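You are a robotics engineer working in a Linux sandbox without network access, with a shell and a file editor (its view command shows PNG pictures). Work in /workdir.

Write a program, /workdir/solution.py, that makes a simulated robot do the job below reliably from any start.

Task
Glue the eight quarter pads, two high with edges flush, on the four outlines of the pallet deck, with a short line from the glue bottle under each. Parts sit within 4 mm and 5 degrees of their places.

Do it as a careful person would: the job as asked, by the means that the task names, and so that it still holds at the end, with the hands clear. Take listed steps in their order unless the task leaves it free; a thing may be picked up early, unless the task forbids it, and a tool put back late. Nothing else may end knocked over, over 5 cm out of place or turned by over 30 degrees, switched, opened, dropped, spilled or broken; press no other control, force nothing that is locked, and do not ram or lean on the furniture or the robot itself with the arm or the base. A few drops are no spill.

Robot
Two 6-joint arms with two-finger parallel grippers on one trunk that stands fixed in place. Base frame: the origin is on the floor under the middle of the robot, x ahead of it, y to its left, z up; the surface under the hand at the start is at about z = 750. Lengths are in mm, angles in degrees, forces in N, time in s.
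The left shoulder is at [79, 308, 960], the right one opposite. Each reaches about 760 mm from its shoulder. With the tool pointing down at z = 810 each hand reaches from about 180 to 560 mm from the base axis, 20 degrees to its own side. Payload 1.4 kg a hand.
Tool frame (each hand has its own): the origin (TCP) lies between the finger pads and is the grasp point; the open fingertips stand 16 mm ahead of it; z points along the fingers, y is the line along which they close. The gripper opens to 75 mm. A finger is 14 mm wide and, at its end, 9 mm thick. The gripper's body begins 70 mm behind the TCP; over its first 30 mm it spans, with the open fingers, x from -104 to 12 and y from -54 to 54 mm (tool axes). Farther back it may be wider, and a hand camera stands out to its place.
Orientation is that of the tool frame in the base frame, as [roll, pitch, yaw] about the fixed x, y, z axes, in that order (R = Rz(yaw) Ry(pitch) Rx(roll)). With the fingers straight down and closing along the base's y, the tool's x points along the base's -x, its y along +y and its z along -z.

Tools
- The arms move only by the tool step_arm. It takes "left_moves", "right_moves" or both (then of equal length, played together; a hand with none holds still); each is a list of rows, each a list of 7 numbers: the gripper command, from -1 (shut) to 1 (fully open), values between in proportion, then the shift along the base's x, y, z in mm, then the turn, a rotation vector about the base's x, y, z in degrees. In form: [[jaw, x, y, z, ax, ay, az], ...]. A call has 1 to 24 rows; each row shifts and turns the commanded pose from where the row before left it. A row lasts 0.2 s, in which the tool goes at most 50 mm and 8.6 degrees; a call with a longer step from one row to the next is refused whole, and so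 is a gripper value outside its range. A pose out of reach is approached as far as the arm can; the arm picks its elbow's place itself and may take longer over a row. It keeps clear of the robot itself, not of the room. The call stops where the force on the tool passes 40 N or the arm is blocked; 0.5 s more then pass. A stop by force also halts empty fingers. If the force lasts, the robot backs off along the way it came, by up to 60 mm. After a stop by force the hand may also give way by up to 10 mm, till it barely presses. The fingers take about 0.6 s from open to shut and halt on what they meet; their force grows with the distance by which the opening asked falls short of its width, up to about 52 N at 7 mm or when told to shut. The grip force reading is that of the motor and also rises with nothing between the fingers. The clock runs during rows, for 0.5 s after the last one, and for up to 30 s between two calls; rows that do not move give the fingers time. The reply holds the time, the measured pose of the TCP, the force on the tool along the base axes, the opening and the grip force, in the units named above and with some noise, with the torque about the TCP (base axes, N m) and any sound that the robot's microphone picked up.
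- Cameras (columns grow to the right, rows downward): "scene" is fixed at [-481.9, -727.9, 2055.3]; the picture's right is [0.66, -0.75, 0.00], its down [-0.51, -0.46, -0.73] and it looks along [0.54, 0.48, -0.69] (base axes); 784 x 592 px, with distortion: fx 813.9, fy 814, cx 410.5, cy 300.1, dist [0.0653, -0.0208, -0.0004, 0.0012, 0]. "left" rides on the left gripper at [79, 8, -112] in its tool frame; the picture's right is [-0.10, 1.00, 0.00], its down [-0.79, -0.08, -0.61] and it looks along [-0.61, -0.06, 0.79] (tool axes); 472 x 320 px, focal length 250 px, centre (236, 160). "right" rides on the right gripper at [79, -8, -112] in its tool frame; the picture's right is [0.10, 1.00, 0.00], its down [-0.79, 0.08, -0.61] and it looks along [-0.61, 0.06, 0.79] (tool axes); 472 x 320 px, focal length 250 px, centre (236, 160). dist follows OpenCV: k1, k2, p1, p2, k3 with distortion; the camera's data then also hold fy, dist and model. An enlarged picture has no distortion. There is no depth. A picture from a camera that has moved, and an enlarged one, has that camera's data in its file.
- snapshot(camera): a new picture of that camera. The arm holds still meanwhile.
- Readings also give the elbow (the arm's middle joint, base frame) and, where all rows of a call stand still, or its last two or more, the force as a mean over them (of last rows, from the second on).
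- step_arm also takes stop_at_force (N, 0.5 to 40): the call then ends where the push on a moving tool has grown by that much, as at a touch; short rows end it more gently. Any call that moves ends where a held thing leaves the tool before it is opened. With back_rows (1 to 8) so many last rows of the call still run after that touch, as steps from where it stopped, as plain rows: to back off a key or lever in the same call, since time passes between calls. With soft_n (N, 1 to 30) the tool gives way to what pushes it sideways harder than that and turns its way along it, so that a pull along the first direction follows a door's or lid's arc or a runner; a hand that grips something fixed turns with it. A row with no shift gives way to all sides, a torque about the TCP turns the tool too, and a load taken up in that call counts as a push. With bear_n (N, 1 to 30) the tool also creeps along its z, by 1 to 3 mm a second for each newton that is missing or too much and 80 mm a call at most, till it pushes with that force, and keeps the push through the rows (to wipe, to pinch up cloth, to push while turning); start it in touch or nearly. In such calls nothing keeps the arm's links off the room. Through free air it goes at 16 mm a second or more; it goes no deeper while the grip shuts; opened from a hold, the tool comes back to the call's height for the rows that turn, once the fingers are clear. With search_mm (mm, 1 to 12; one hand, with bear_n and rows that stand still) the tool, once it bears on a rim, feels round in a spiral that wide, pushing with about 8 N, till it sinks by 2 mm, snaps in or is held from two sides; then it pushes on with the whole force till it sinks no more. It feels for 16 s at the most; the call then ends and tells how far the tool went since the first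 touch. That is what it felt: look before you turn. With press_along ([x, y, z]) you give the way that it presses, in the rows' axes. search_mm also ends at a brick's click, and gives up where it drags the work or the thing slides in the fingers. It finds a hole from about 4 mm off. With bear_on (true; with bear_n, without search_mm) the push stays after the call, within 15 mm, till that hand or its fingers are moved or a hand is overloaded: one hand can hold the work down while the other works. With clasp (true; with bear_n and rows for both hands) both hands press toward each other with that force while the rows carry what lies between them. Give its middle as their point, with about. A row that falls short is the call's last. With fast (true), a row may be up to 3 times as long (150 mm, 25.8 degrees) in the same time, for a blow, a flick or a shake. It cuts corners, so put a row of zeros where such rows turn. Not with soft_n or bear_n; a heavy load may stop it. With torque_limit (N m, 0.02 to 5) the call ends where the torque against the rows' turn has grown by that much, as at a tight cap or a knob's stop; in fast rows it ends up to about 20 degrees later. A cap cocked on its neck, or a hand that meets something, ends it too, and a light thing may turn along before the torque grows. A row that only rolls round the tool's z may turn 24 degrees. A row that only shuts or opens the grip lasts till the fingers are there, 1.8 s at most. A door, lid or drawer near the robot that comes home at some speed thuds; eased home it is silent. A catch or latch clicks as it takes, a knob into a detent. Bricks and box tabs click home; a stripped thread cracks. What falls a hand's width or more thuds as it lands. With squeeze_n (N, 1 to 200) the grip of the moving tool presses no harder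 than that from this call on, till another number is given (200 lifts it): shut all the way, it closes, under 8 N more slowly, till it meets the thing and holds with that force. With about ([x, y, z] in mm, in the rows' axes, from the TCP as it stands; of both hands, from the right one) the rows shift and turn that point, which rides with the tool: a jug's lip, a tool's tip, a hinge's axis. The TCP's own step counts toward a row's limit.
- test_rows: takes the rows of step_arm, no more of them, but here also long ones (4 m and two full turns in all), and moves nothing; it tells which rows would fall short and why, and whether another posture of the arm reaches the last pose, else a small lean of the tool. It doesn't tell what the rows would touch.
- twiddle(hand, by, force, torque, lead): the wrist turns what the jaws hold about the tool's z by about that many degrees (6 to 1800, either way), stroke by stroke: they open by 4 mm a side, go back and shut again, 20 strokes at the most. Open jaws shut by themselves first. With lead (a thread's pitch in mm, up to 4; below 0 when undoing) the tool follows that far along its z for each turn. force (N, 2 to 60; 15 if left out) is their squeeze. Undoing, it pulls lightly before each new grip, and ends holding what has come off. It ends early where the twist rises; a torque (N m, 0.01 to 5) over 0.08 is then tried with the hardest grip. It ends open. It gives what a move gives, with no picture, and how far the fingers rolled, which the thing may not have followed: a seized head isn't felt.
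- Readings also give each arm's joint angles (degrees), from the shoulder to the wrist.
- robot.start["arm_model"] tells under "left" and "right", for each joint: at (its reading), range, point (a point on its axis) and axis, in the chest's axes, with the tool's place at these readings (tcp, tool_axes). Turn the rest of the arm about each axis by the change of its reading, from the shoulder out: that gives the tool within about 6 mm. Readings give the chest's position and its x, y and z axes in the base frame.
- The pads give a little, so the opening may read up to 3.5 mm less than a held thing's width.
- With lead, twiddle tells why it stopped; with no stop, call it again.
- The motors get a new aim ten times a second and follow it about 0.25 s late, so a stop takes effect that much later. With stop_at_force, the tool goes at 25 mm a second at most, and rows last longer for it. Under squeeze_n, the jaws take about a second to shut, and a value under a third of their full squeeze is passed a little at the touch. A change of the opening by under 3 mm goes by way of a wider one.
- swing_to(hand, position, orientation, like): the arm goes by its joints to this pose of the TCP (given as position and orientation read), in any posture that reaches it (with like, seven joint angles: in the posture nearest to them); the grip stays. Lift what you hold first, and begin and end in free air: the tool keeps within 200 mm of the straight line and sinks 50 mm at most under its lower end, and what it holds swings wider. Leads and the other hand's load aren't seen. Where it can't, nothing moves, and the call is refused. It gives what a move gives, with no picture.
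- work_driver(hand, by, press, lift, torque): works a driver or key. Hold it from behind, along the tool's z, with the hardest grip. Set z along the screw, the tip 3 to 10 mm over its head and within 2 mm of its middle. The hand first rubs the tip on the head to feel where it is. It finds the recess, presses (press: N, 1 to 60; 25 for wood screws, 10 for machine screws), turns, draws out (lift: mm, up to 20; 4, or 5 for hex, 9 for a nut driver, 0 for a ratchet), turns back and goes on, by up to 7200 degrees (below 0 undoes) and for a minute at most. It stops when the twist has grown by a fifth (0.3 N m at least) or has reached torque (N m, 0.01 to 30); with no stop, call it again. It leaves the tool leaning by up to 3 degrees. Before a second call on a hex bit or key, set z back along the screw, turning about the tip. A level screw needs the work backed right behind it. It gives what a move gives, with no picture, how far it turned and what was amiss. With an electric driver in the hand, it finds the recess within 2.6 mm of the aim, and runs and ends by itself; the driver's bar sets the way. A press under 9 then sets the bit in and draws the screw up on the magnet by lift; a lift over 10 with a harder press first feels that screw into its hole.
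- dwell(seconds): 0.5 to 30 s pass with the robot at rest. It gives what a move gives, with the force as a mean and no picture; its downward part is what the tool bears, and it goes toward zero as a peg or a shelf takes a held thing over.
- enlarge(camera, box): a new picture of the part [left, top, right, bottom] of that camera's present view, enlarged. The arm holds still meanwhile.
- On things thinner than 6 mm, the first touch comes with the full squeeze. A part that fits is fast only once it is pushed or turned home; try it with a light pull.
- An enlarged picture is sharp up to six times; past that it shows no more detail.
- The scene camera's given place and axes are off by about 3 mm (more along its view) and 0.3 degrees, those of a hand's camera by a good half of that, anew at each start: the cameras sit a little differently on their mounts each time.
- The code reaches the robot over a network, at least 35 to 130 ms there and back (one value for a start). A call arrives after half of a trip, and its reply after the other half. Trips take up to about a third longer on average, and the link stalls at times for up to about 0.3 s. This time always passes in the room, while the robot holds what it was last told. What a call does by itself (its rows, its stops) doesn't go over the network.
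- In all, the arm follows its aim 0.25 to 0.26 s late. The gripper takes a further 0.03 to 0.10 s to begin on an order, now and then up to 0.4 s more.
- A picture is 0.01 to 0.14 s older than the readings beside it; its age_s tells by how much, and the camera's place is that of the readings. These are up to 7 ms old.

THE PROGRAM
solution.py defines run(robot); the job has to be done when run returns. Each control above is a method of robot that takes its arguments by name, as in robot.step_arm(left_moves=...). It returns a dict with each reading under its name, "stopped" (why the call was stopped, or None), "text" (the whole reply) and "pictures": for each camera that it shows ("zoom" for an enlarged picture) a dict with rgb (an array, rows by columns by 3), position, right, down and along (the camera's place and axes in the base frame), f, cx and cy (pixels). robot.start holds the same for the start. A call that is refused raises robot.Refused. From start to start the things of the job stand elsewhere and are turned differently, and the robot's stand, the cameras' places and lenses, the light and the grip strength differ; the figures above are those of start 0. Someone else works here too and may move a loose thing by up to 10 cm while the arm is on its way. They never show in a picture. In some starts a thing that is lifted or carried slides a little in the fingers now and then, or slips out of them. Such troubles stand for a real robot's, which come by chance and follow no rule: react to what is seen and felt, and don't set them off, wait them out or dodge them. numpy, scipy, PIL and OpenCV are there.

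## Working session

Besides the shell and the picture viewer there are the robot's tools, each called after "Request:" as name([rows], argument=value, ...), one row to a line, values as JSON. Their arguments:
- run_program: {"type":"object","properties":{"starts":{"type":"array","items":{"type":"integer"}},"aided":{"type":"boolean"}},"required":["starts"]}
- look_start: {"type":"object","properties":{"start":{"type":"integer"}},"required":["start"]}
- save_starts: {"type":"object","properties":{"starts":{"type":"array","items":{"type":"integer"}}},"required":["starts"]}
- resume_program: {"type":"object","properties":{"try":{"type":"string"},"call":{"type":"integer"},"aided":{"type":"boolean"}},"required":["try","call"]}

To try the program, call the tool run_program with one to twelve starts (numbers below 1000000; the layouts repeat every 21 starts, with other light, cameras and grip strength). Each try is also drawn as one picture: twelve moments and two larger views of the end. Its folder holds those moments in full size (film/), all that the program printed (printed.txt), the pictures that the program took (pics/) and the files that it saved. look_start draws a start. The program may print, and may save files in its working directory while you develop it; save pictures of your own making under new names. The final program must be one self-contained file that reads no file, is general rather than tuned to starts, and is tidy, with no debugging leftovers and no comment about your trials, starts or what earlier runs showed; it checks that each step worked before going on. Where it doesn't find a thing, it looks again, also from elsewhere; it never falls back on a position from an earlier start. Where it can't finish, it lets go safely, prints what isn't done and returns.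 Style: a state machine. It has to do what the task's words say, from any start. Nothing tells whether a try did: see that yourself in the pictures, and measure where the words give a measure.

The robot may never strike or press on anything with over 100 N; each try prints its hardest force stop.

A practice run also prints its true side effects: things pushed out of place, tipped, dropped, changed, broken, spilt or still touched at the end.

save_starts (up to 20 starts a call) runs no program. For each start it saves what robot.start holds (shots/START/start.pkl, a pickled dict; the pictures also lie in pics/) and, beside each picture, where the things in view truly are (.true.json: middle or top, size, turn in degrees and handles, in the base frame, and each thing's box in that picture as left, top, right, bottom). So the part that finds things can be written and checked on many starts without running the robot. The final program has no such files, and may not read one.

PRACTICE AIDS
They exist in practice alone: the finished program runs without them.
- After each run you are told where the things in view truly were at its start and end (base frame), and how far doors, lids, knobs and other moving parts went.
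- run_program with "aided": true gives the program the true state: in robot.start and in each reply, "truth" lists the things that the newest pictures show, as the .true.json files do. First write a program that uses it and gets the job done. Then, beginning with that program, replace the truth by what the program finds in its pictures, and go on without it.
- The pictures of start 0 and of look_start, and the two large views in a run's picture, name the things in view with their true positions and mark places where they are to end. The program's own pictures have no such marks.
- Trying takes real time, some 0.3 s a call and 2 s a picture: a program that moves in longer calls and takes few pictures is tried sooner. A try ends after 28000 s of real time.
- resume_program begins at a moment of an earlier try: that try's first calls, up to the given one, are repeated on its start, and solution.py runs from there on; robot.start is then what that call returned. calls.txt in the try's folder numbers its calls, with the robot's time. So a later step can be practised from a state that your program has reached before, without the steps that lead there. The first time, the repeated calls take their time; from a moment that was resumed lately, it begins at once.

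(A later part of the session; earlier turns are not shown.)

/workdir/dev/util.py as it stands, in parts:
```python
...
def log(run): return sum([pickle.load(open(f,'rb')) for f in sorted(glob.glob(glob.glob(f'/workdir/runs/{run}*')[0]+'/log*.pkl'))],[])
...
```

Request:
run_program(starts=[43,44,45,46,47,48,50,51,52,53,54,55])

```text
start 43: the program ran to its end; ended at 795 s after 439 calls; force stops 0; side effects: none; picture: runs/028_start43/film.png
truly, at the start (base frame, mm): quarter pad middle [310.0, -164.0, 765.0], turned -19.0 degrees; quarter pad middle [299.0, 409.0, 765.0], turned -85.0 degrees; quarter pad middle [423.0, -177.0, 765.0], turned -88.0 degrees; quarter pad middle [377.0, 374.0, 765.0], turned -86.0 degrees; quarter pad middle [534.0, -126.0, 765.0], turned -118.0 degrees; quarter pad middle [619.0, 269.0, 765.0], turned -87.0 degrees; quarter pad middle [637.0, -94.0, 765.0], turned 86.0 degrees; quarter pad middle [497.0, 416.0, 765.0], turned 115.0 degrees; short wall middle [314.0, 655.0, 808.0], turned -90.0 degrees; short wall middle [347.0, 655.0, 808.0], turned -90.0 degrees; white divider middle [380.0, 655.0, 800.0], turned -90.0 degrees; long wall middle [413.0, 655.0, 808.0], turned -90.0 degrees; corner protector middle [445.0, -452.0, 830.0], turned 10.0 degrees; long wall middle [446.0, 655.0, 808.0], turned -90.0 degrees; foam-tipped glue bottle middle [595.0, 30.0, 839.0], turned -90.0 degrees; pallet deck middle [415.0, 120.0, 765.0], turned -90.0 degrees
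truly, at the end (base frame, mm): quarter pad middle [355.0, 34.0, 788.0], turned 90.0 degrees; quarter pad middle [354.0, 210.0, 788.0], turned 90.0 degrees; quarter pad middle [355.0, 32.0, 819.0], turned -90.0 degrees; quarter pad middle [479.0, 209.0, 820.0], turned -90.0 degrees; quarter pad middle [478.0, 34.0, 789.0], turned -90.0 degrees; quarter pad middle [355.0, 210.0, 819.0], turned 90.0 degrees; quarter pad middle [479.0, 34.0, 819.0], turned 90.0 degrees; quarter pad middle [478.0, 209.0, 789.0], turned 90.0 degrees; corner protector middle [445.0, -452.0, 830.0], turned 10.0 degrees; white divider middle [380.0, 655.0, 800.0], turned -90.0 degrees; long wall middle [413.0, 655.0, 808.0], turned -90.0 degrees; long wall middle [446.0, 655.0, 808.0], turned -90.0 degrees; skew-cut single-ply offcut middle [572.0, -642.0, 925.0], turned 51.0 degrees
All eight pads are glued on.
cpu 63 time 795

start 44: the program ran to its end; ended at 823 s after 465 calls; force stops 0; side effects: none; picture: runs/028_start44/film.png
truly, at the start (base frame, mm): quarter pad middle [310.0, -187.0, 765.0], turned 136.0 degrees; quarter pad middle [307.0, 505.0, 765.0], turned 40.0 degrees; quarter pad middle [423.0, -108.0, 765.0], turned -85.0 degrees; quarter pad middle [425.0, 451.0, 765.0], turned -105.0 degrees; quarter pad middle [502.0, -101.0, 765.0], turned -88.0 degrees; quarter pad middle [607.0, 195.0, 765.0], turned -67.0 degrees; quarter pad middle [614.0, -50.0, 765.0], turned -172.0 degrees; quarter pad middle [601.0, 424.0, 765.0], turned 33.0 degrees; short wall middle [314.0, 705.0, 808.0], turned -90.0 degrees; short wall middle [347.0, 705.0, 808.0], turned -90.0 degrees; white divider middle [380.0, 705.0, 800.0], turned -90.0 degrees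; long wall middle [413.0, 705.0, 808.0], turned -90.0 degrees; long wall middle [446.0, 705.0, 808.0], turned -90.0 degrees; pallet deck middle [415.0, 170.0, 765.0], turned -90.0 degrees; corner post middle [545.0, 640.0, 821.0], turned 180.0 degrees; corner post middle [545.0, 700.0, 821.0], turned 90.0 degrees
truly, at the end (base frame, mm): quarter pad middle [353.0, 84.0, 820.0], turned -90.0 degrees; quarter pad middle [352.0, 259.0, 819.0], turned -90.0 degrees; quarter pad middle [477.0, 259.0, 788.0], turned -90.0 degrees; quarter pad middle [352.0, 259.0, 789.0], turned 90.0 degrees; quarter pad middle [353.0, 82.0, 789.0], turned -90.0 degrees; quarter pad middle [477.0, 259.0, 819.0], turned 90.0 degrees; quarter pad middle [477.0, 82.0, 788.0], turned -90.0 degrees; quarter pad middle [475.0, 82.0, 819.0], turned -89.0 degrees; corner protector middle [445.0, -402.0, 830.0], turned 10.0 degrees; short wall middle [347.0, 705.0, 808.0], turned -90.0 degrees; white divider middle [380.0, 705.0, 800.0], turned -90.0 degrees; long wall middle [413.0, 705.0, 808.0], turned -90.0 degrees; long wall middle [446.0, 705.0, 808.0], turned -90.0 degrees; skew-cut single-ply offcut middle [572.0, -592.0, 925.0], turned 51.0 degrees; corner post middle [545.0, 640.0, 821.0], turned 180.0 degrees
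All eight pads are glued on.
cpu 56 time 823

start 45: the program ran to its end; ended at 824 s after 393 calls; force stops 0; side effects: none; picture: runs/028_start45/film.png
truly, at the start (base frame, mm): quarter pad middle [351.0, -212.0, 765.0], turned -87.0 degrees; quarter pad middle [382.0, 452.0, 765.0], turned 118.0 degrees; quarter pad middle [442.0, -180.0, 765.0], turned 107.0 degrees; quarter pad middle [662.0, 191.0, 765.0], turned 65.0 degrees; quarter pad middle [541.0, -122.0, 765.0], turned -88.0 degrees; quarter pad middle [507.0, 480.0, 765.0], turned 81.0 degrees; quarter pad middle [704.0, -144.0, 765.0], turned 78.0 degrees; quarter pad middle [667.0, 486.0, 765.0], turned 31.0 degrees; short wall middle [364.0, 655.0, 808.0], turned -90.0 degrees; short wall middle [397.0, 655.0, 808.0], turned -90.0 degrees; white divider middle [430.0, 655.0, 800.0], turned -90.0 degrees; long wall middle [463.0, 655.0, 808.0], turned -90.0 degrees; corner protector middle [495.0, -452.0, 830.0], turned 10.0 degrees; long wall middle [496.0, 655.0, 808.0], turned -90.0 degrees; corner post middle [595.0, 590.0, 821.0], turned 180.0 degrees; pallet deck middle [465.0, 120.0, 765.0], turned -90.0 degrees
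truly, at the end (base frame, mm): quarter pad middle [405.0, 31.0, 788.0], turned -90.0 degrees; quarter pad middle [404.0, 208.0, 788.0], turned 90.0 degrees; quarter pad middle [465.0, -251.0, 765.0], turned 107.0 degrees; quarter pad middle [423.0, 402.0, 765.0], turned 137.0 degrees; quarter pad middle [528.0, 31.0, 788.0], turned -90.0 degrees; quarter pad middle [507.0, 480.0, 765.0], turned 81.0 degrees; quarter pad middle [387.0, -136.0, 765.0], turned -45.0 degrees; quarter pad middle [528.0, 208.0, 789.0], turned -90.0 degrees; short wall middle [364.0, 655.0, 808.0], turned -90.0 degrees; short wall middle [397.0, 655.0, 808.0], turned -90.0 degrees; white divider middle [430.0, 655.0, 800.0], turned -90.0 degrees; corner protector middle [495.0, -452.0, 830.0], turned 10.0 degrees; long wall middle [463.0, 655.0, 808.0], turned -90.0 degrees; long wall middle [496.0, 655.0, 808.0], turned -90.0 degrees
pick: the fingers don't get down beside the pad
return_bottle: the right arm was stopped: stopped in row 24 (right hand): the held thing left the tool; the commanded pose is now the measured one
take_bottle: the bottle isn't where it was
Not done: 4 of the eight pads aren't glued on.
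cpu 110 time 824

start 46: the program ran to its end; ended at 926 s after 479 calls; force stops 0; side effects: none; picture: runs/028_start46/film.png
truly, at the start (base frame, mm): quarter pad middle [646.0, 306.0, 765.0], turned 137.0 degrees; quarter pad middle [23.0, 619.0, 765.0], turned -43.0 degrees; quarter pad middle [547.0, 155.0, 765.0], turned -82.0 degrees; quarter pad middle [88.0, 496.0, 765.0], turned -90.0 degrees; quarter pad middle [434.0, 128.0, 765.0], turned -52.0 degrees; quarter pad middle [215.0, 758.0, 765.0], turned 5.0 degrees; quarter pad middle [640.0, 438.0, 765.0], turned -29.0 degrees; quarter pad middle [478.0, 603.0, 765.0], turned 97.0 degrees; pallet deck middle [315.0, 414.0, 765.0], turned -45.0 degrees; corner post middle [74.0, 837.0, 821.0], turned -135.0 degrees; foam-tipped glue bottle middle [506.0, 477.0, 839.0], turned -45.0 degrees; long wall middle [-65.0, 791.0, 808.0], turned -45.0 degrees; long wall middle [-42.0, 814.0, 808.0], turned -45.0 degrees; white divider middle [-88.0, 767.0, 800.0], turned -45.0 degrees; short wall middle [-135.0, 721.0, 808.0], turned -45.0 degrees; corner post middle [31.0, 880.0, 821.0], turned 135.0 degrees
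truly, at the end (base frame, mm): quarter pad middle [421.0, 397.0, 819.0], turned 135.0 degrees; quarter pad middle [420.0, 396.0, 788.0], turned 135.0 degrees; quarter pad middle [295.0, 520.0, 788.0], turned -45.0 degrees; quarter pad middle [211.0, 433.0, 788.0], turned 136.0 degrees; quarter pad middle [296.0, 521.0, 819.0], turned -45.0 degrees; quarter pad middle [332.0, 309.0, 788.0], turned -45.0 degrees; quarter pad middle [507.0, 186.0, 765.0], turned -90.0 degrees; quarter pad middle [333.0, 309.0, 818.0], turned -45.0 degrees; pallet deck middle [315.0, 415.0, 765.0], turned -45.0 degrees; foam-tipped glue bottle middle [504.0, 477.0, 839.0], turned -44.0 degrees; corner post middle [74.0, 837.0, 821.0], turned -135.0 degrees; long wall middle [-65.0, 791.0, 808.0], turned -45.0 degrees; long wall middle [-42.0, 814.0, 808.0], turned -45.0 degrees; short wall middle [-112.0, 744.0, 808.0], turned -45.0 degrees; white divider middle [-88.0, 767.0, 800.0], turned -45.0 degrees; corner post middle [31.0, 880.0, 821.0], turned 135.0 degrees
lay: the left arm was stopped: stopped in row 8 (left hand): the held thing left the tool; the commanded pose is now the measured one
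lay: the deck isn't where it was
Not done: 2 of the eight pads aren't glued on.
cpu 105 time 926

start 47: the program ran to its end; ended at 963 s after 523 calls; force stops 0; side effects: none; picture: runs/028_start47/film.png
truly, at the start (base frame, mm): quarter pad middle [326.0, -95.0, 765.0], turned -95.0 degrees; quarter pad middle [301.0, 478.0, 765.0], turned -55.0 degrees; quarter pad middle [405.0, -49.0, 765.0], turned -92.0 degrees; quarter pad middle [405.0, 458.0, 765.0], turned -96.0 degrees; quarter pad middle [500.0, -33.0, 765.0], turned -114.0 degrees; quarter pad middle [492.0, 491.0, 765.0], turned -79.0 degrees; quarter pad middle [687.0, 4.0, 765.0], turned 171.0 degrees; quarter pad middle [616.0, 464.0, 765.0], turned -96.0 degrees; pallet deck middle [415.0, 220.0, 765.0], turned -90.0 degrees; foam-tipped glue bottle middle [595.0, 130.0, 839.0], turned -90.0 degrees; corner protector middle [445.0, -352.0, 830.0], turned 10.0 degrees
truly, at the end (base frame, mm): quarter pad middle [355.0, 131.0, 788.0], turned -90.0 degrees; quarter pad middle [478.0, 308.0, 789.0], turned 90.0 degrees; quarter pad middle [478.0, 133.0, 788.0], turned -90.0 degrees; quarter pad middle [478.0, 132.0, 819.0], turned -90.0 degrees; quarter pad middle [354.0, 131.0, 819.0], turned -90.0 degrees; quarter pad middle [355.0, 307.0, 788.0], turned 90.0 degrees; quarter pad middle [478.0, 308.0, 819.0], turned -90.0 degrees; quarter pad middle [354.0, 307.0, 818.0], turned -90.0 degrees; corner protector middle [445.0, -352.0, 830.0], turned 10.0 degrees; white divider middle [380.0, 755.0, 800.0], turned -90.0 degrees; long wall middle [413.0, 755.0, 808.0], turned -90.0 degrees; long wall middle [446.0, 755.0, 808.0], turned -90.0 degrees; skew-cut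 single-ply offcut middle [572.0, -542.0, 925.0], turned 51.0 degrees
All eight pads are glued on.
cpu 96 time 963

start 48: the program ran to its end; ended at 853 s after 487 calls; force stops 0; side effects: none; picture: runs/028_start48/film.png
truly, at the start (base frame, mm): quarter pad middle [283.0, -62.0, 765.0], turned -94.0 degrees; quarter pad middle [312.0, 444.0, 765.0], turned -119.0 degrees; quarter pad middle [438.0, -122.0, 765.0], turned -61.0 degrees; quarter pad middle [414.0, 444.0, 765.0], turned -90.0 degrees; quarter pad middle [649.0, -170.0, 765.0], turned 66.0 degrees; quarter pad middle [498.0, 528.0, 765.0], turned -80.0 degrees; quarter pad middle [686.0, -8.0, 765.0], turned -103.0 degrees; quarter pad middle [599.0, 462.0, 765.0], turned -89.0 degrees; short wall middle [314.0, 705.0, 808.0], turned -90.0 degrees; short wall middle [347.0, 705.0, 808.0], turned -90.0 degrees; corner protector middle [445.0, -402.0, 830.0], turned 10.0 degrees; white divider middle [380.0, 705.0, 800.0], turned -90.0 degrees; long wall middle [413.0, 705.0, 808.0], turned -90.0 degrees; foam-tipped glue bottle middle [595.0, 80.0, 839.0], turned -90.0 degrees; long wall middle [446.0, 705.0, 808.0], turned -90.0 degrees; pallet deck middle [415.0, 170.0, 765.0], turned -90.0 degrees
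truly, at the end (base frame, mm): quarter pad middle [479.0, 84.0, 788.0], turned -90.0 degrees; quarter pad middle [477.0, 259.0, 818.0], turned -90.0 degrees; quarter pad middle [355.0, 83.0, 789.0], turned 90.0 degrees; quarter pad middle [355.0, 259.0, 788.0], turned 90.0 degrees; quarter pad middle [479.0, 82.0, 818.0], turned 91.0 degrees; quarter pad middle [477.0, 258.0, 788.0], turned 90.0 degrees; quarter pad middle [355.0, 83.0, 820.0], turned -90.0 degrees; quarter pad middle [355.0, 259.0, 819.0], turned -90.0 degrees; corner protector middle [445.0, -402.0, 830.0], turned 10.0 degrees; white divider middle [380.0, 705.0, 800.0], turned -90.0 degrees; long wall middle [413.0, 705.0, 808.0], turned -90.0 degrees; long wall middle [446.0, 705.0, 808.0], turned -90.0 degrees; skew-cut single-ply offcut middle [572.0, -592.0, 925.0], turned 51.0 degrees; corner post middle [545.0, 640.0, 821.0], turned 180.0 degrees
check_pad: the pad isn't to be seen where it was laid
All eight pads are glued on.
cpu 69 time 853

start 50: the program ran to its end; ended at 1297 s after 758 calls; force stops 2, the hardest at 45 N; side effects: none; picture: runs/028_start50/film.png
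truly, at the start (base frame, mm): quarter pad middle [360.0, -286.0, 765.0], turned 21.0 degrees; quarter pad middle [357.0, 260.0, 765.0], turned 56.0 degrees; quarter pad middle [465.0, -266.0, 765.0], turned -85.0 degrees; quarter pad middle [493.0, 265.0, 765.0], turned -118.0 degrees; quarter pad middle [561.0, -244.0, 765.0], turned -70.0 degrees; quarter pad middle [620.0, 282.0, 765.0], turned -137.0 degrees; quarter pad middle [676.0, -210.0, 765.0], turned 131.0 degrees; quarter pad middle [651.0, 114.0, 765.0], turned -14.0 degrees; short wall middle [364.0, 555.0, 808.0], turned -90.0 degrees; short wall middle [397.0, 555.0, 808.0], turned -90.0 degrees; white divider middle [430.0, 555.0, 800.0], turned -90.0 degrees; long wall middle [463.0, 555.0, 808.0], turned -90.0 degrees; long wall middle [496.0, 555.0, 808.0], turned -90.0 degrees; corner protector middle [495.0, -552.0, 830.0], turned 10.0 degrees; corner post middle [595.0, 490.0, 821.0], turned 180.0 degrees; corner post middle [595.0, 550.0, 821.0], turned 90.0 degrees
truly, at the end (base frame, mm): quarter pad middle [453.0, -222.0, 786.0], turned -47.0 degrees; quarter pad middle [572.0, -347.0, 825.0], turned 133.0 degrees; quarter pad middle [453.0, -221.0, 816.0], turned -47.0 degrees; quarter pad middle [572.0, -350.0, 794.0], turned -47.0 degrees; quarter pad middle [363.0, -307.0, 790.0], turned -47.0 degrees; quarter pad middle [484.0, -433.0, 799.0], turned -47.0 degrees; quarter pad middle [595.0, -295.0, 776.0], turned 133.0 degrees; quarter pad middle [483.0, -431.0, 830.0], turned 134.0 degrees; short wall middle [364.0, 555.0, 808.0], turned -90.0 degrees; short wall middle [397.0, 555.0, 808.0], turned -90.0 degrees; white divider middle [430.0, 555.0, 800.0], turned -90.0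 degrees; corner protector middle [495.0, -552.0, 830.0], turned 10.0 degrees; long wall middle [463.0, 555.0, 808.0], turned -90.0 degrees; long wall middle [496.0, 555.0, 808.0], turned -90.0 degrees; pallet deck middle [468.0, -329.0, 769.0], turned 133.0 degrees
pick: the fingers don't get down beside the pad
take_bottle: the bottle doesn't sit right in the fingers
take_bottle: the bottle doesn't sit right in the fingers
pick: the fingers don't get down beside the pad
lay: the pad doesn't come down on its place
set_down: the right arm was stopped: stopped in row 4 (right hand): the force on the tool passed its limit at 45 N (the readings are from after the stop); the commanded pose is now the measured one
set_down: the right arm was stopped: stopped in row 11 (right hand): the arm was blocked; the commanded pose is now the measured one
set_down: the right arm was stopped: stopped in row 7 (right hand): the force on the tool passed its limit at 44 N (the readings are from after the stop); the commanded pose is now the measured one
Not done: 2 of the eight pads aren't glued on.
cpu 113 time 1297

start 51: the program ran to its end; ended at 542 s after 310 calls; force stops 0; side effects: none; picture: runs/028_start51/film.png
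truly, at the start (base frame, mm): quarter pad middle [374.0, 134.0, 765.0], turned 170.0 degrees; quarter pad middle [39.0, 506.0, 765.0], turned -167.0 degrees; quarter pad middle [493.0, 167.0, 765.0], turned -32.0 degrees; quarter pad middle [93.0, 613.0, 765.0], turned -58.0 degrees; quarter pad middle [528.0, 245.0, 765.0], turned -45.0 degrees; quarter pad middle [316.0, 593.0, 765.0], turned -61.0 degrees; quarter pad middle [564.0, 532.0, 765.0], turned 23.0 degrees; quarter pad middle [156.0, 717.0, 765.0], turned -41.0 degrees; corner post middle [39.0, 802.0, 821.0], turned -135.0 degrees; long wall middle [-100.0, 755.0, 808.0], turned -45.0 degrees; long wall middle [-77.0, 779.0, 808.0], turned -45.0 degrees; short wall middle [-147.0, 709.0, 808.0], turned -45.0 degrees; white divider middle [-124.0, 732.0, 800.0], turned -45.0 degrees; short wall middle [-170.0, 685.0, 808.0], turned -45.0 degrees; corner post middle [-4.0, 845.0, 821.0], turned 135.0 degrees; pallet deck middle [279.0, 378.0, 765.0], turned -45.0 degrees
truly, at the end (base frame, mm): quarter pad middle [298.0, 275.0, 788.0], turned 135.0 degrees; quarter pad middle [260.0, 486.0, 818.0], turned -45.0 degrees; quarter pad middle [386.0, 361.0, 789.0], turned -45.0 degrees; quarter pad middle [260.0, 486.0, 788.0], turned -45.0 degrees; quarter pad middle [528.0, 245.0, 765.0], turned -45.0 degrees; quarter pad middle [299.0, 274.0, 819.0], turned 135.0 degrees; quarter pad middle [564.0, 532.0, 765.0], turned 23.0 degrees; quarter pad middle [386.0, 361.0, 819.0], turned 135.0 degrees; pallet deck middle [280.0, 379.0, 765.0], turned -45.0 degrees; foam-tipped glue bottle middle [469.0, 441.0, 839.0], turned -45.0 degrees; corner post middle [39.0, 802.0, 821.0], turned -135.0 degrees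; leaflet middle [359.0, 812.0, 883.0], turned -36.0 degrees; long wall middle [-77.0, 779.0, 808.0], turned -45.0 degrees; long wall middle [-100.0, 755.0, 808.0], turned -45.0 degrees; corner post middle [-4.0, 845.0, 821.0], turned 135.0 degrees; white divider middle [-124.0, 732.0, 800.0], turned -45.0 degrees
Not done: 2 of the eight pads aren't glued on.
cpu 34 time 542

start 52: the program ran to its end; ended at 851 s after 492 calls; force stops 0; side effects: none; picture: runs/028_start52/film.png
truly, at the start (base frame, mm): quarter pad middle [394.0, -283.0, 765.0], turned -179.0 degrees; quarter pad middle [382.0, 416.0, 765.0], turned 89.0 degrees; quarter pad middle [482.0, -171.0, 765.0], turned -178.0 degrees; quarter pad middle [475.0, 370.0, 765.0], turned -101.0 degrees; quarter pad middle [552.0, -271.0, 765.0], turned 1.0 degrees; quarter pad middle [656.0, 320.0, 765.0], turned -102.0 degrees; quarter pad middle [648.0, -140.0, 765.0], turned 175.0 degrees; quarter pad middle [673.0, 116.0, 765.0], turned -145.0 degrees; short wall middle [364.0, 605.0, 808.0], turned -90.0 degrees; short wall middle [397.0, 605.0, 808.0], turned -90.0 degrees; white divider middle [430.0, 605.0, 800.0], turned -90.0 degrees; long wall middle [463.0, 605.0, 808.0], turned -90.0 degrees; long wall middle [496.0, 605.0, 808.0], turned -90.0 degrees; corner post middle [595.0, 540.0, 821.0], turned 180.0 degrees; corner protector middle [495.0, -502.0, 830.0], turned 10.0 degrees; pallet deck middle [465.0, 70.0, 765.0], turned -90.0 degrees
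truly, at the end (base frame, mm): quarter pad middle [403.0, -18.0, 788.0], turned -90.0 degrees; quarter pad middle [527.0, 159.0, 788.0], turned -90.0 degrees; quarter pad middle [404.0, -18.0, 819.0], turned -90.0 degrees; quarter pad middle [406.0, 158.0, 818.0], turned 90.0 degrees; quarter pad middle [405.0, 159.0, 788.0], turned 90.0 degrees; quarter pad middle [527.0, 159.0, 819.0], turned -90.0 degrees; quarter pad middle [527.0, -17.0, 788.0], turned -90.0 degrees; quarter pad middle [527.0, -17.0, 818.0], turned 91.0 degrees; short wall middle [364.0, 605.0, 808.0], turned -90.0 degrees; short wall middle [397.0, 605.0, 808.0], turned -90.0 degrees; white divider middle [430.0, 605.0, 800.0], turned -90.0 degrees; long wall middle [463.0, 605.0, 808.0], turned -90.0 degrees; corner protector middle [495.0, -502.0, 830.0], turned 10.0 degrees; long wall middle [496.0, 605.0, 808.0], turned -90.0 degrees
All eight pads are glued on.
cpu 70 time 851

start 53: the program ran to its end; ended at 1000 s after 546 calls; force stops 0; side effects: none; picture: runs/028_start53/film.png
truly, at the start (base frame, mm): quarter pad middle [319.0, -272.0, 765.0], turned -99.0 degrees; quarter pad middle [329.0, 371.0, 765.0], turned 99.0 degrees; quarter pad middle [422.0, -178.0, 765.0], turned -89.0 degrees; quarter pad middle [420.0, 310.0, 765.0], turned -84.0 degrees; quarter pad middle [524.0, -165.0, 765.0], turned -93.0 degrees; quarter pad middle [603.0, 236.0, 765.0], turned -66.0 degrees; quarter pad middle [687.0, -168.0, 765.0], turned -95.0 degrees; quarter pad middle [572.0, 372.0, 765.0], turned -59.0 degrees; short wall middle [314.0, 605.0, 808.0], turned -90.0 degrees; short wall middle [347.0, 605.0, 808.0], turned -90.0 degrees; white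 divider middle [380.0, 605.0, 800.0], turned -90.0 degrees; long wall middle [413.0, 605.0, 808.0], turned -90.0 degrees; long wall middle [446.0, 605.0, 808.0], turned -90.0 degrees; corner protector middle [445.0, -502.0, 830.0], turned 10.0 degrees; corner post middle [545.0, 540.0, 821.0], turned 180.0 degrees; corner post middle [545.0, 600.0, 821.0], turned 90.0 degrees
truly, at the end (base frame, mm): quarter pad middle [356.0, -17.0, 819.0], turned -90.0 degrees; quarter pad middle [477.0, 158.0, 789.0], turned -90.0 degrees; quarter pad middle [355.0, -18.0, 788.0], turned -90.0 degrees; quarter pad middle [355.0, 158.0, 788.0], turned -90.0 degrees; quarter pad middle [476.0, -18.0, 788.0], turned -91.0 degrees; quarter pad middle [478.0, 157.0, 819.0], turned -90.0 degrees; quarter pad middle [477.0, -19.0, 818.0], turned -90.0 degrees; quarter pad middle [355.0, 156.0, 819.0], turned -90.0 degrees; short wall middle [314.0, 605.0, 808.0], turned -90.0 degrees; short wall middle [347.0, 605.0, 808.0], turned -90.0 degrees; white divider middle [380.0, 605.0, 800.0], turned -90.0 degrees; corner protector middle [445.0, -502.0, 830.0], turned 10.0 degrees; long wall middle [413.0, 605.0, 808.0], turned -90.0 degrees; long wall middle [446.0, 605.0, 808.0], turned -90.0 degrees; corner post middle [545.0, 540.0, 821.0], turned 180.0 degrees; corner post middle [545.0, 600.0, 821.0], turned 90.0 degrees
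pick: the fingers don't get down beside the pad
pick: the fingers don't get down beside the pad
pick: the fingers don't get down beside the pad
All eight pads are glued on.
cpu 82 time 1000

start 54: the program ran to its end; ended at 1412 s after 800 calls; force stops 13, the hardest at 48 N; side effects: pl glue is still touched; picture: runs/028_start54/film.png
truly, at the start (base frame, mm): quarter pad middle [402.0, -309.0, 765.0], turned 160.0 degrees; quarter pad middle [433.0, 403.0, 765.0], turned -75.0 degrees; quarter pad middle [389.0, -188.0, 765.0], turned 88.0 degrees; quarter pad middle [548.0, 300.0, 765.0], turned -40.0 degrees; quarter pad middle [577.0, -231.0, 765.0], turned -134.0 degrees; quarter pad middle [668.0, 345.0, 765.0], turned 107.0 degrees; quarter pad middle [759.0, -145.0, 765.0], turned -148.0 degrees; quarter pad middle [666.0, 95.0, 765.0], turned -73.0 degrees; short wall middle [364.0, 605.0, 808.0], turned -90.0 degrees; short wall middle [397.0, 605.0, 808.0], turned -90.0 degrees; white divider middle [430.0, 605.0, 800.0], turned -90.0 degrees; long wall middle [463.0, 605.0, 808.0], turned -90.0 degrees; long wall middle [496.0, 605.0, 808.0], turned -90.0 degrees; corner protector middle [495.0, -502.0, 830.0], turned 10.0 degrees; corner post middle [595.0, 540.0, 821.0], turned 180.0 degrees; corner post middle [595.0, 600.0, 821.0], turned 90.0 degrees
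truly, at the end (base frame, mm): quarter pad middle [402.0, -17.0, 788.0], turned -90.0 degrees; quarter pad middle [529.0, 157.0, 789.0], turned 90.0 degrees; quarter pad middle [527.0, -17.0, 789.0], turned 89.0 degrees; quarter pad middle [510.0, 272.0, 774.0], turned -12.0 degrees; quarter pad middle [579.0, -231.0, 765.0], turned -134.0 degrees; quarter pad middle [636.0, 334.0, 765.0], turned 107.0 degrees; quarter pad middle [731.0, -136.0, 765.0], turned -150.0 degrees; quarter pad middle [411.0, 356.0, 765.0], turned 46.0 degrees; foam-tipped glue bottle middle [651.0, -17.0, 853.0], turned -97.0 degrees; pallet deck middle [465.0, 70.0, 765.0], turned -90.0 degrees; short wall middle [364.0, 605.0, 808.0], turned -90.0 degrees; short wall middle [397.0, 605.0, 808.0], turned -90.0 degrees; leaflet middle [867.0, 282.0, 883.0], turned -83.0 degrees; white divider middle [430.0, 605.0, 800.0], turned -90.0 degrees; long wall middle [463.0, 605.0, 808.0], turned -90.0 degrees; long wall middle [496.0, 605.0, 808.0], turned -90.0 degrees
ow the measured one
return_bottle: the right arm was stopped: stopped in row 4 (right hand): the force on the tool passed its limit at 40 N (the readings are from after the stop); the commanded pose is now the measured one
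return_bottle: the right arm was stopped: stopped in row 9 (right hand): the force on the tool passed its limit at 48 N (the readings are from after the stop); the commanded pose is now the measured one
recover: a pose is out of the right arm's reach
return_bottle: the right arm was stopped: stopped in row 9 (right hand): the force on the tool passed its limit at 42 N (the readings are from after the stop); the commanded pose is now the measured one
recover: a pose is out of the right arm's reach
return_bottle: the right arm was stopped: stopped in row 7 (right hand): the force on the tool passed its limit at 40 N (the readings are from after the stop); the commanded pose is now the measured one
return_bottle: the right arm was stopped: stopped in row 7 (right hand): the force on the tool passed its limit at 48 N (the readings are from after the stop); the commanded pose is now the measured one
recover: a pose is out of the right arm's reach
return_bottle: the right arm was stopped: stopped in row 9 (right hand): the force on the tool passed its limit at 41 N (the readings are from after the stop); the commanded pose is now the measured one
recover: a pose is out of the right arm's reach
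return_bottle: the right arm was stopped: stopped in row 3 (right hand): the force on the tool passed its limit at 43 N (the readings are from after the stop); the commanded pose is now the measured one
recover: a pose is out of the right arm's reach
return_bottle: the right arm was stopped: stopped in row 8 (right hand): the force on the tool passed its limit at 41 N (the readings are from after the stop); the commanded pose is now the measured one
recover: a pose is out of the right arm's reach
return_bottle: the right arm was stopped: stopped in row 4 (right hand): the force on the tool passed its limit at 40 N (the readings are from after the stop); the commanded pose is now the measured one
recover: a pose is out of the right arm's reach
return_bottle: the right arm was stopped: stopped in row 7 (right hand): the force on the tool passed its limit at 40 N (the readings are from after the stop); the commanded pose is now the measured one
withdraw: a pose is out of the right arm's reach
Not done: 5 of the eight pads aren't glued on.
cpu 108 time 1412

start 55: the program ran to its end; ended at 908 s after 487 calls; force stops 0; side effects: none; picture: runs/028_start55/film.png
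truly, at the start (base frame, mm): quarter pad middle [389.0, -256.0, 765.0], turned 164.0 degrees; quarter pad middle [323.0, 408.0, 765.0], turned 98.0 degrees; quarter pad middle [364.0, -111.0, 765.0], turned 63.0 degrees; quarter pad middle [411.0, 394.0, 765.0], turned -92.0 degrees; quarter pad middle [604.0, -227.0, 765.0], turned 29.0 degrees; quarter pad middle [493.0, 389.0, 765.0], turned -84.0 degrees; quarter pad middle [609.0, -66.0, 765.0], turned -87.0 degrees; quarter pad middle [508.0, 489.0, 765.0], turned 1.0 degrees; short wall middle [314.0, 655.0, 808.0], turned -90.0 degrees; short wall middle [347.0, 655.0, 808.0], turned -90.0 degrees; white divider middle [380.0, 655.0, 800.0], turned -90.0 degrees; long wall middle [413.0, 655.0, 808.0], turned -90.0 degrees; long wall middle [446.0, 655.0, 808.0], turned -90.0 degrees; corner protector middle [445.0, -452.0, 830.0], turned 10.0 degrees; pallet deck middle [415.0, 120.0, 765.0], turned -90.0 degrees; corner post middle [545.0, 650.0, 821.0], turned 90.0 degrees
truly, at the end (base frame, mm): quarter pad middle [354.0, 34.0, 818.0], turned -90.0 degrees; quarter pad middle [354.0, 209.0, 789.0], turned -90.0 degrees; quarter pad middle [354.0, 34.0, 788.0], turned 90.0 degrees; quarter pad middle [477.0, 209.0, 788.0], turned 90.0 degrees; quarter pad middle [478.0, 34.0, 788.0], turned 90.0 degrees; quarter pad middle [355.0, 209.0, 819.0], turned 90.0 degrees; quarter pad middle [478.0, 34.0, 818.0], turned -90.0 degrees; quarter pad middle [478.0, 209.0, 819.0], turned -90.0 degrees; short wall middle [314.0, 655.0, 808.0], turned -90.0 degrees; short wall middle [347.0, 655.0, 808.0], turned -90.0 degrees; corner protector middle [445.0, -452.0, 830.0], turned 10.0 degrees; white divider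 middle [380.0, 655.0, 800.0], turned -90.0 degrees; long wall middle [413.0, 655.0, 808.0], turned -90.0 degrees; long wall middle [446.0, 655.0, 808.0], turned -90.0 degrees; skew-cut single-ply offcut middle [572.0, -642.0, 925.0], turned 51.0 degrees; corner post middle [545.0, 590.0, 821.0], turned 180.0 degrees
All eight pads are glued on.
cpu 75 time 908
```

```bash
cd /workdir/runs; grep -v -E "  sight" 028_start45/trace.txt | tail -42 | cut -c1-170
```

```text
 382.8 #193 == lay left
 410.5 #211 laid 2 [ 0.18 -0.38 15.    0.    0.    0.09]
 410.5 #211 == check_pad left
 410.5 #212 == pick right [ 428. -184.] t10 b-0 r0 y-0 -> 3 7
 423.9 #216 == pick right [ 337. -216.] t10 b-0 r0 y-0 -> 3 6
 434.9 #223 == gauge_pad right
 434.9 #224   hand [-0.65  0.36  0.58 -0.14  0.19  0.12] 52.5 (90, 92)
 434.9 #224 == lay right
 462.8 #242 laid 3 [ 0.41  0.22 15.    0.    0.   -0.24]
 462.8 #242 == check_pad right
 462.8 #243 == survey right
 508.1 #257 pads [(651, 190, 7), (690, -148, 6), (497, 480, 4), (450, -254, 2)] bottle [633.03  26.84]
 508.1 #257 == pull right [ 690. -148.] 0.0 [-94.  34.   0.] 90.0 -23
 530.7 #261   close [-1.26 -1.7   0.25  0.01  0.    0.22] 54 54
 546.2 #268 pulled [ 626. -126.  766.   -0.    0.   78.] True
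 546.2 #268 == pick right [ 626. -126.] t36 b-0 r-15 y0 -> [ 377. -131.] 81
 558.1 #275 == set_down right
 572.1 #283 == take_bottle right
 593.6 #290   hand [ 1.08  0.24 -0.31  0.36 -0.23  0.12] 40.4 (35, 39)
 593.6 #290 == pull left [651. 190.] 0.0 [-23.   9.   0.] 15.0 -20
 614.3 #297   close [-0.83 -0.36 -0.25  0.04 -0.13  0.03] 59 59
 625.7 #303 pulled [631. 195. 767.  -0.  -0.  65.] True
 625.7 #303 == pick left [631. 195.] t28 b-0 r-15 y0 -> [579. 343.] 88
 637.7 #311 !! trouble the fingers don't get down beside the pad
 637.7 #311 == recover left
 642.6 #314 == pull left [633. 197.] 0.0 [-12. -22.   0.] 15.0 -6
 655.7 #320   close None 27 28
 664.9 #325 pulled [629. 188. 766.  -0.  -0.  65.] True
 664.9 #325 == pick left [629. 188.] t0 b12 r15 y-0 -> [404. 394.] 113
 681.8 #335 == set_down left
 698.1 #343 == return_bottle right
 703.9 #344 !! trouble the right arm was stopped: stopped in row 24 (right hand): the held thing left the tool; the commanded pose is now the measured one
 703.9 #344 == recover right
 706.4 #346 == take_bottle left
 717.0 #349 !! trouble the bottle isn't where it was
 717.0 #349 == recover left
 721.0 #352 == survey left
 742.5 #365 pads [(496, 479, 8), (448, -254, 4), (372, -139, 4), (412, 402, 4)] bottle False
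 742.5 #365 == survey right
 772.2 #378 pads [(496, 479, 12), (451, -255, 6), (375, -140, 7), (412, 402, 8)] bottle False
 772.2 #378 == survey left
 802.6 #391 pads [(497, 481, 17), (451, -255, 8), (375, -140, 9), (414, 403, 12)] bottle False
```

View /workdir/runs/028_start45/film.png

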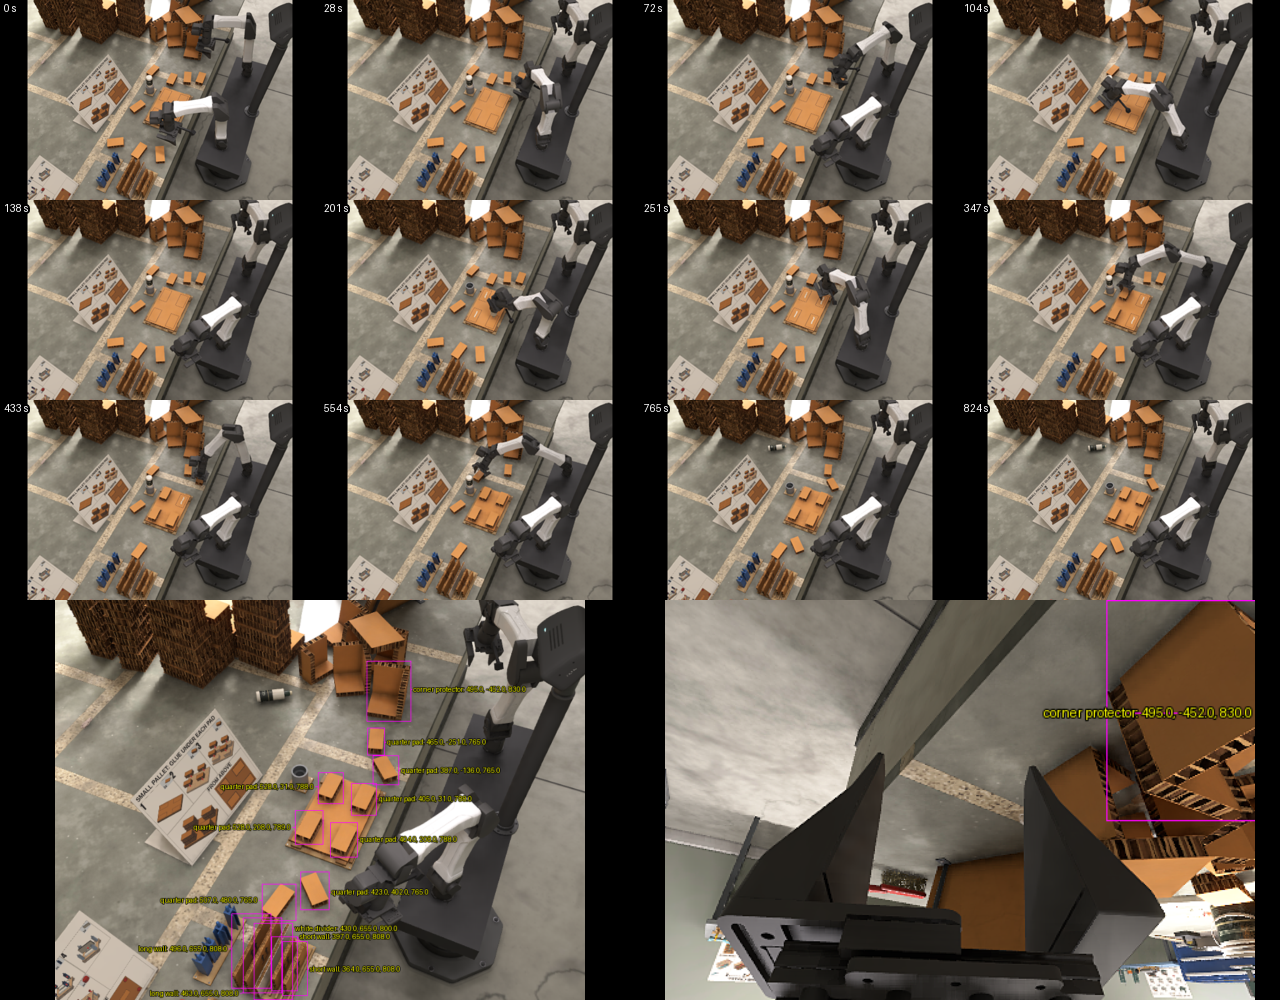

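```bash
cd /workdir/dev; cat > t24.py <<'E'
from util import *
run,a,b=sys.argv[1],int(sys.argv[2]),int(sys.argv[3]);L=log(run)
for i in range(a,b+1):
    n,k,r=L[i]
    if n=='snapshot': print(i,'snap',k['camera']);continue
    h='left' if 'left_moves' in k else 'right' if 'right_moves' in k else None
    rows=np.array(k[h+'_moves']) if h else None
    for h in [h] if h else ['left','right']:
        print(i,n[:5],h[0],r.get('time_s'),len(rows) if rows is not None else '',{x:y for x,y in k.items() if 'moves' not in x},r.get(h+'_position'),r.get(h+'_orientation'),'F',r.get(h+'_force'),'w',r.get(h+'_gripper_width'),r.get(h+'_grip_force'),(r.get('stopped') or '')[:60],[v for x,v in r.items() if 'sound' in x or 'hear' in x] or '')
    if r.get('stopped') and len(sys.argv)>4: print(r['text']);print(rows.round(1))
E
python t24.py 028_start45 286 292; python t24.py 028_start45 342 345 v
```

```text
286 step_ r 587.7 9 {} [641.0, 34.7, 886.4] [174.9, 64.2, -154.4] F [-9.9, -6.2, 1.3] w 75.1 0.0  
287 step_ r 589.0 3 {} [643.1, 32.0, 883.1] [176.1, 63.6, -153.0] F [-5.4, -3.1, 0.9] w 75.1 0.1  
288 step_ r 590.7 2 {'squeeze_n': 200.0} [643.3, 32.5, 883.3] [176.0, 63.6, -152.9] F [-3.1, -1.4, 0.4] w 40.4 51.9  
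289 step_ r 593.6 11 {} [644.8, 31.7, 954.5] [176.4, 63.7, -152.3] F [7.8, 4.1, -2.4] w 40.4 52.3  
290 snap right
291 step_ r 603.7 24 {} [197.5, -524.8, 1028.1] [178.0, 23.3, 118.0] F [1.6, -2.4, 0.2] w 40.4 51.5  
292 step_ r 604.6 1 {} [197.5, -524.8, 1028.1] [178.0, 23.3, 118.0] F [1.6, -2.2, 0.8] w 40.4 52.4  
342 snap left
343 step_ l 698.1 18 {} [191.9, 526.3, 1021.9] [-179.5, 21.8, -120.7] F [0.7, 2.0, 1.9] w 75.0 0.1  
344 step_ r 703.9 24 {} [648.0, 32.7, 975.8] [175.6, 66.4, -153.0] F [-0.3, 0.2, 0.9] w 0.1 39.8 stopped in row 24 (right hand): the held thing left the tool ['thud']
time_s: 703.9
left_position: [192.1, 526.4, 1021.6]
left_orientation: [-179.6, 21.8, -120.8]
left_force: [0.0, -1.4, -0.1]
left_moment: [0.0, -0.01, 0.0]
left_gripper_width: 75.0
left_grip_force: 0.0
left_joint angles: [-60.1, -12.0, 0.0, 106.0, 64.2, 89.3, -0.8]
left_elbow: [43.8, 273.1, 1218.6]
right_position: [648.0, 32.7, 975.8]
right_orientation: [175.6, 66.4, -153.0]
right_force: [-0.3, 0.2, 0.9]
right_moment: [-0.01, 0.0, -0.01]
right_gripper_width: 0.1
right_grip_force: 39.8
right_joint angles: [28.8, 49.8, 0.0, 58.2, 5.6, 87.2, 0.7]
right_elbow: [253.3, -192.0, 1133.6]
right joints allow a turn about the tool's z of: [110.0, -120.0]
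chest position: [-0.0, 0.3, 960.0]
chest axes: [[1.0, 0.0, 0.0], [0.0, 1.0, 0.0], [0.0, 0.0, 1.0]]
heard: thud
stopped in row 24 (right hand): the held thing left the tool; the commanded pose is now the measured one
[[ -1.    2.5   0.5  14.3   1.3   0.6  -0. ]
 [ -1.   26.2  -3.5  19.7  -1.2  -1.1   5.1]
 [ -1.   44.5  -9.4  13.9  -3.   -2.3   5.9]
 [ -1.   43.8   0.4   6.   -2.   -1.9   5.7]
 [ -1.   43.9   6.8   0.1  -1.7  -2.    5.6]
 [ -1.   42.6  12.6  -0.7  -1.5  -2.    5.3]
 [ -1.   40.6  17.9  -1.3  -1.3  -2.1   5.1]
 [ -1.   38.1  22.7  -1.9  -1.   -2.1   4.9]
 [ -1.   35.2  26.9  -2.4  -0.8  -2.1   4.8]
 [ -1.   32.   30.6  -2.9  -0.6  -2.1   4.6]
 [ -1.   28.5  33.8  -3.3  -0.5  -2.1   4.5]
 [ -1.   24.9  36.5  -3.7  -0.3  -2.    4.4]
 [ -1.   21.1  38.7  -4.   -0.2  -2.    4.3]
 [ -1.   17.3  40.5  -4.3  -0.   -2.    4.2]
 [ -1.   13.4  41.9  -4.6   0.1  -1.9   4.1]
 [ -1.    9.5  42.9  -4.9   0.2  -1.9   4. ]
 [ -1.    5.7  43.5  -5.1   0.4  -1.8   3.9]
 [ -1.    1.9  43.7  -5.9   0.5  -1.7   3.8]
 [ -1.   -3.8  41.5 -20.3   0.2  -0.6   3.7]
 [ -1.   -5.   41.8 -12.4   0.6  -1.5   3.6]
 [ -1.   -8.3  41.2 -12.8   0.7  -1.5   3.5]
 [ -1.   -2.9  11.3 -18.1   0.2  -0.4   1. ]
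 [ -1.   -0.    0.1 -12.3   0.    0.   -0. ]
 [ -1.    0.    0.    0.    0.    0.    0. ]]
345 dwell l 705.0  {'seconds': 0.5} [192.1, 526.3, 1021.6] [-179.6, 21.8, -120.7] F [-0.6, -0.3, 0.3] w 75.0 0.1  
345 dwell r 705.0  {'seconds': 0.5} [648.0, 32.7, 975.8] [175.6, 66.4, -153.0] F [0.0, -1.2, 0.6] w 0.1 39.9  
```

```bash
cd /workdir/runs; grep -v -E "  sight.*err $" 028_start46/trace.txt | awk '/== take_bottle/{n++} {a[NR]=$0} END{for(i=1;i<=NR;i++) print a[i]}' | grep -B14 -A30 "left the tool" | cut -c1-170; echo ...; grep -B14 -A30 "deck isn't" 028_start46/trace.txt | cut -c1-170
```

```text
 242.3 #121 == pick left [ 21. 617.] t20 b-0 r0 y-0 -> 1 12
 253.4 #128 == gauge_pad left
 253.4 #129   hand [-0.33 -0.31 -0.95 -0.26 -0.32  0.03] 52.1 (64, 92)
 253.4 #129 == lay left
 261.2 #132   sight [-0.4 -0.  -0.2  0.  -0.  -0. ] 107 107 err [-0.15  1.04 46.68  0.15 -0.23  0.03]
 263.6 #134   sight [-0.4 -0.8 -0.1 -0.  -0.1  0. ] 94 94 err [ 2.16  4.38  7.9   0.78 -0.67 -0.12]
 267.0 #138   sight [-0.6 -0.2 -0.1 -0.  -0.1  0.1] 95 95 err [ 1.11  2.2   4.65  0.35 -0.33 -0.12]
 268.5 #140   sight [-0.9  0.1 -0.3  0.  -0.1  0.1] 84 86 err [-0.11 -0.42 -0.35 -0.38  0.13 -0.08]
 282.2 #145 laid 1 [-0.11 -0.42 15.    0.    0.   -0.08]
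 282.2 #145 == check_pad left
 282.2 #146 == pick left [ 86. 495.] t-10 b-20 r0 y-0 -> 2 36
 297.4 #154 == gauge_pad left
 297.4 #155   hand [-0.62 -0.52 -0.99  0.07  0.01  0.21] 52.2 (62, 66)
 297.4 #155 == lay left
 306.2 #157 !! trouble the left arm was stopped: stopped in row 8 (left hand): the held thing left the tool; the commanded pose is now the measured one
 306.2 #157 == recover left
 311.4 #160 == pick left [214. 756.] t10 b-0 r0 y-0 -> 3 8
 322.9 #167 == gauge_pad left
 322.9 #168   hand [-1.36 -0.27 -0.17  0.27  0.65 -0.12] 52.1 (73, 92)
 322.9 #168 == lay left
 327.3 #170   sight [-0.6 -0.3  0.1 -0.  -0.   0. ] 80 80 err [ 2.15  1.64 47.15 -0.12 -0.14  0.27]
 329.6 #172   SLID 2.0
 331.6 #173 == gauge_pad left
 335.2 #175   hand [-0.28 -0.29  6.15  0.27  1.27 -0.1 ] 52.0 (77, 92)
 335.2 #175 == lay left
 339.6 #177   sight [-0.2 -0.1  0.2 -0.  -0.   0. ] 76 76 err [ 0.42  0.31 45.18  0.15  0.15 -0.17]
 341.9 #179   sight [-0.9 -0.5  0.2 -0.  -0.   0. ] 78 78 err [ 4.44  4.28  7.71  0.82 -1.02  0.33]
 346.3 #184   sight [-0.7 -0.4  0.2 -0.  -0.  -0.1] 72 76 err [ 1.39  1.51  4.12  0.15 -0.21  0.23]
 351.0 #189   sight [-0.6 -0.4  0.2 -0.  -0.  -0.1] 62 62 err [-0.87 -0.75 -1.21 -0.71  0.49  0.28]
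 364.7 #194 laid 3 [-0.87 -0.75 15.    0.    0.    0.28]
 364.7 #194 == check_pad left
 364.7 #195 == survey left
 390.5 #205 pads [(477, 600, 7), (434, 124, 4), (645, 303, 4), (639, 435, 4)] bottle [505.36 474.06]
 390.5 #205 == survey left
 425.7 #217 pads [(477, 600, 8), (435, 124, 5), (646, 302, 5), (639, 435, 5)] bottle [505.36 474.06]
 425.7 #217 == survey left
 466.9 #230 pads [(477, 601, 10), (434, 123, 7), (646, 302, 7), (639, 435, 5)] bottle [505.36 474.06]
 466.9 #230 == pull left [477. 601.] 0.0 [-80.   0.   0.] 70.0 -32
 487.5 #235   close None 27 31
 499.2 #240 pulled [432. 600. 765.   0.   0.  93.] True
 499.2 #240 == pull left [639. 435.] 0.0 [-20.  35.   0.] 30.0 -23
 512.4 #244   close [ 0.15  0.43 -1.73 -0.02 -0.   -0.08] 42 42
 525.3 #250 pulled [633. 448. 765.   0.   0. -29.] True
 525.3 #250 == pull left [633. 448.] 0.0 [-12.  22.   0.] 15.0 -14
 532.2 #254   close [-0.46 -1.09  0.11 -0.    0.02  0.04] 51 52
...
 652.0 #320 == inspect_glue left
 654.4 #322   sight [-0.4  0.8  0.6 -0.  -0.  -0.3] 127 128 err 
 654.4 #322   glue 57 403
 657.0 #324   sight [-1.9  1.2  0.  -0.  -0.1  0.1] 183 198 err 
 657.0 #324   glue 50 362
 659.7 #326   sight [ 0.   1.2  0.5  0.1 -0.2  0. ] 209 248 err 
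 659.7 #326   glue 58 422
 659.7 #326 == pick left [434. 123.] t-0 b-0 r0 y-0 -> 0 2
 672.4 #334 == gauge_pad left
 672.4 #335   hand [-0.17 -0.33 -1.63 -0.28 -0.63 -0.04] 52.0 (72, 92)
 672.4 #335 == lay left
 679.8 #338   sight None 46 134 err 
 681.2 #340   sight None 45 134 err 
 682.6 #342   sight None 55 134 err 
 684.0 #343 !! trouble the deck isn't where it was
 684.0 #343 == recover left
 687.2 #345 == set_down left
 698.5 #352 == pick left [191. 604.] t-0 b-0 r0 y-0 -> 0 2
 708.0 #359 == gauge_pad left
 708.0 #360   hand [-0.04 -0.48  0.06 -0.1   0.23  0.21] 52.3 (92, 92)
 708.0 #360 == lay left
 712.4 #362   SLID 2.0
 713.7 #363 == gauge_pad left
 717.4 #365   hand [ 0.03 -0.46  5.73 -0.04  0.15  0.12] 51.8 (88, 92)
 717.4 #365 == lay left
 721.8 #367   sight [-1.7  0.7  0.1 -0.  -0.  -0. ] 109 199 err [ 1.02 -2.62 44.38 -0.17 -0.21  0.36]
 724.1 #369   sight [-2.3  0.6  0.1 -0.  -0.  -0. ] 108 198 err [ 1.27  4.69  8.72  1.46 -0.37 -0.24]
 729.7 #375   sight [-1.7  0.7  0.1 -0.  -0.   0. ] 104 191 err [-0.43  1.96  4.07  0.66  0.19 -0.29]
 734.4 #380   sight [-2.2  0.5  0.1 -0.  -0.  -0. ] 97 189 err [ 0.12  0.28 -0.03 -0.06  0.17 -0.3 ]
 747.9 #385 laid 0 [ 0.12  0.28 45.    0.    0.   -0.3 ]
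 747.9 #385 == check_pad left
 747.9 #386   sight [-1.7  0.8  0.  -0.1 -0.1 -0.1] 195 293 err 
 747.9 #386 == pick left [645. 302.] t35 b12 r0 y-0 -> 1 38
 767.3 #398 == gauge_pad left
 767.3 #399   hand [ 1.05 -0.31  0.53 -0.11 -0.59 -0.11] 52.4 (64, 92)
 767.3 #399 == lay left
 771.9 #401   sight [-1.2  0.5 -0.3  0.  -0.  -0. ] 61 73 err [ 1.51  1.53 46.69  0.5  -0.01  0.31]
 774.2 #403   sight [-1.7  0.2 -0.4  0.  -0.   0. ] 83 90 err [ 1.99  4.25  9.73  1.26 -0.61 -0.27]
 778.7 #408   sight [-0.5  0.2 -0.4  0.  -0.   0.1] 81 99 err [-0.4   1.79  4.65  0.52 -0.04 -0.11]
 782.3 #412   sight [-0.7 -0.1 -0.5  0.  -0.   0.1] 88 92 err [-0.8   1.1   1.6   0.01  0.14 -0.13]
 796.0 #417 laid 1 [-0.8   1.1  45.    0.    0.   -0.13]
 796.0 #417 == check_pad left
 796.0 #418   sight [ 0.9  0.9  0.6  0.2  0.2 -0.5] 69 75 err 
 796.0 #418 == pick left [432. 600.] t20 b12 r0 y-0 -> 3 16
 809.3 #425 == gauge_pad left
```

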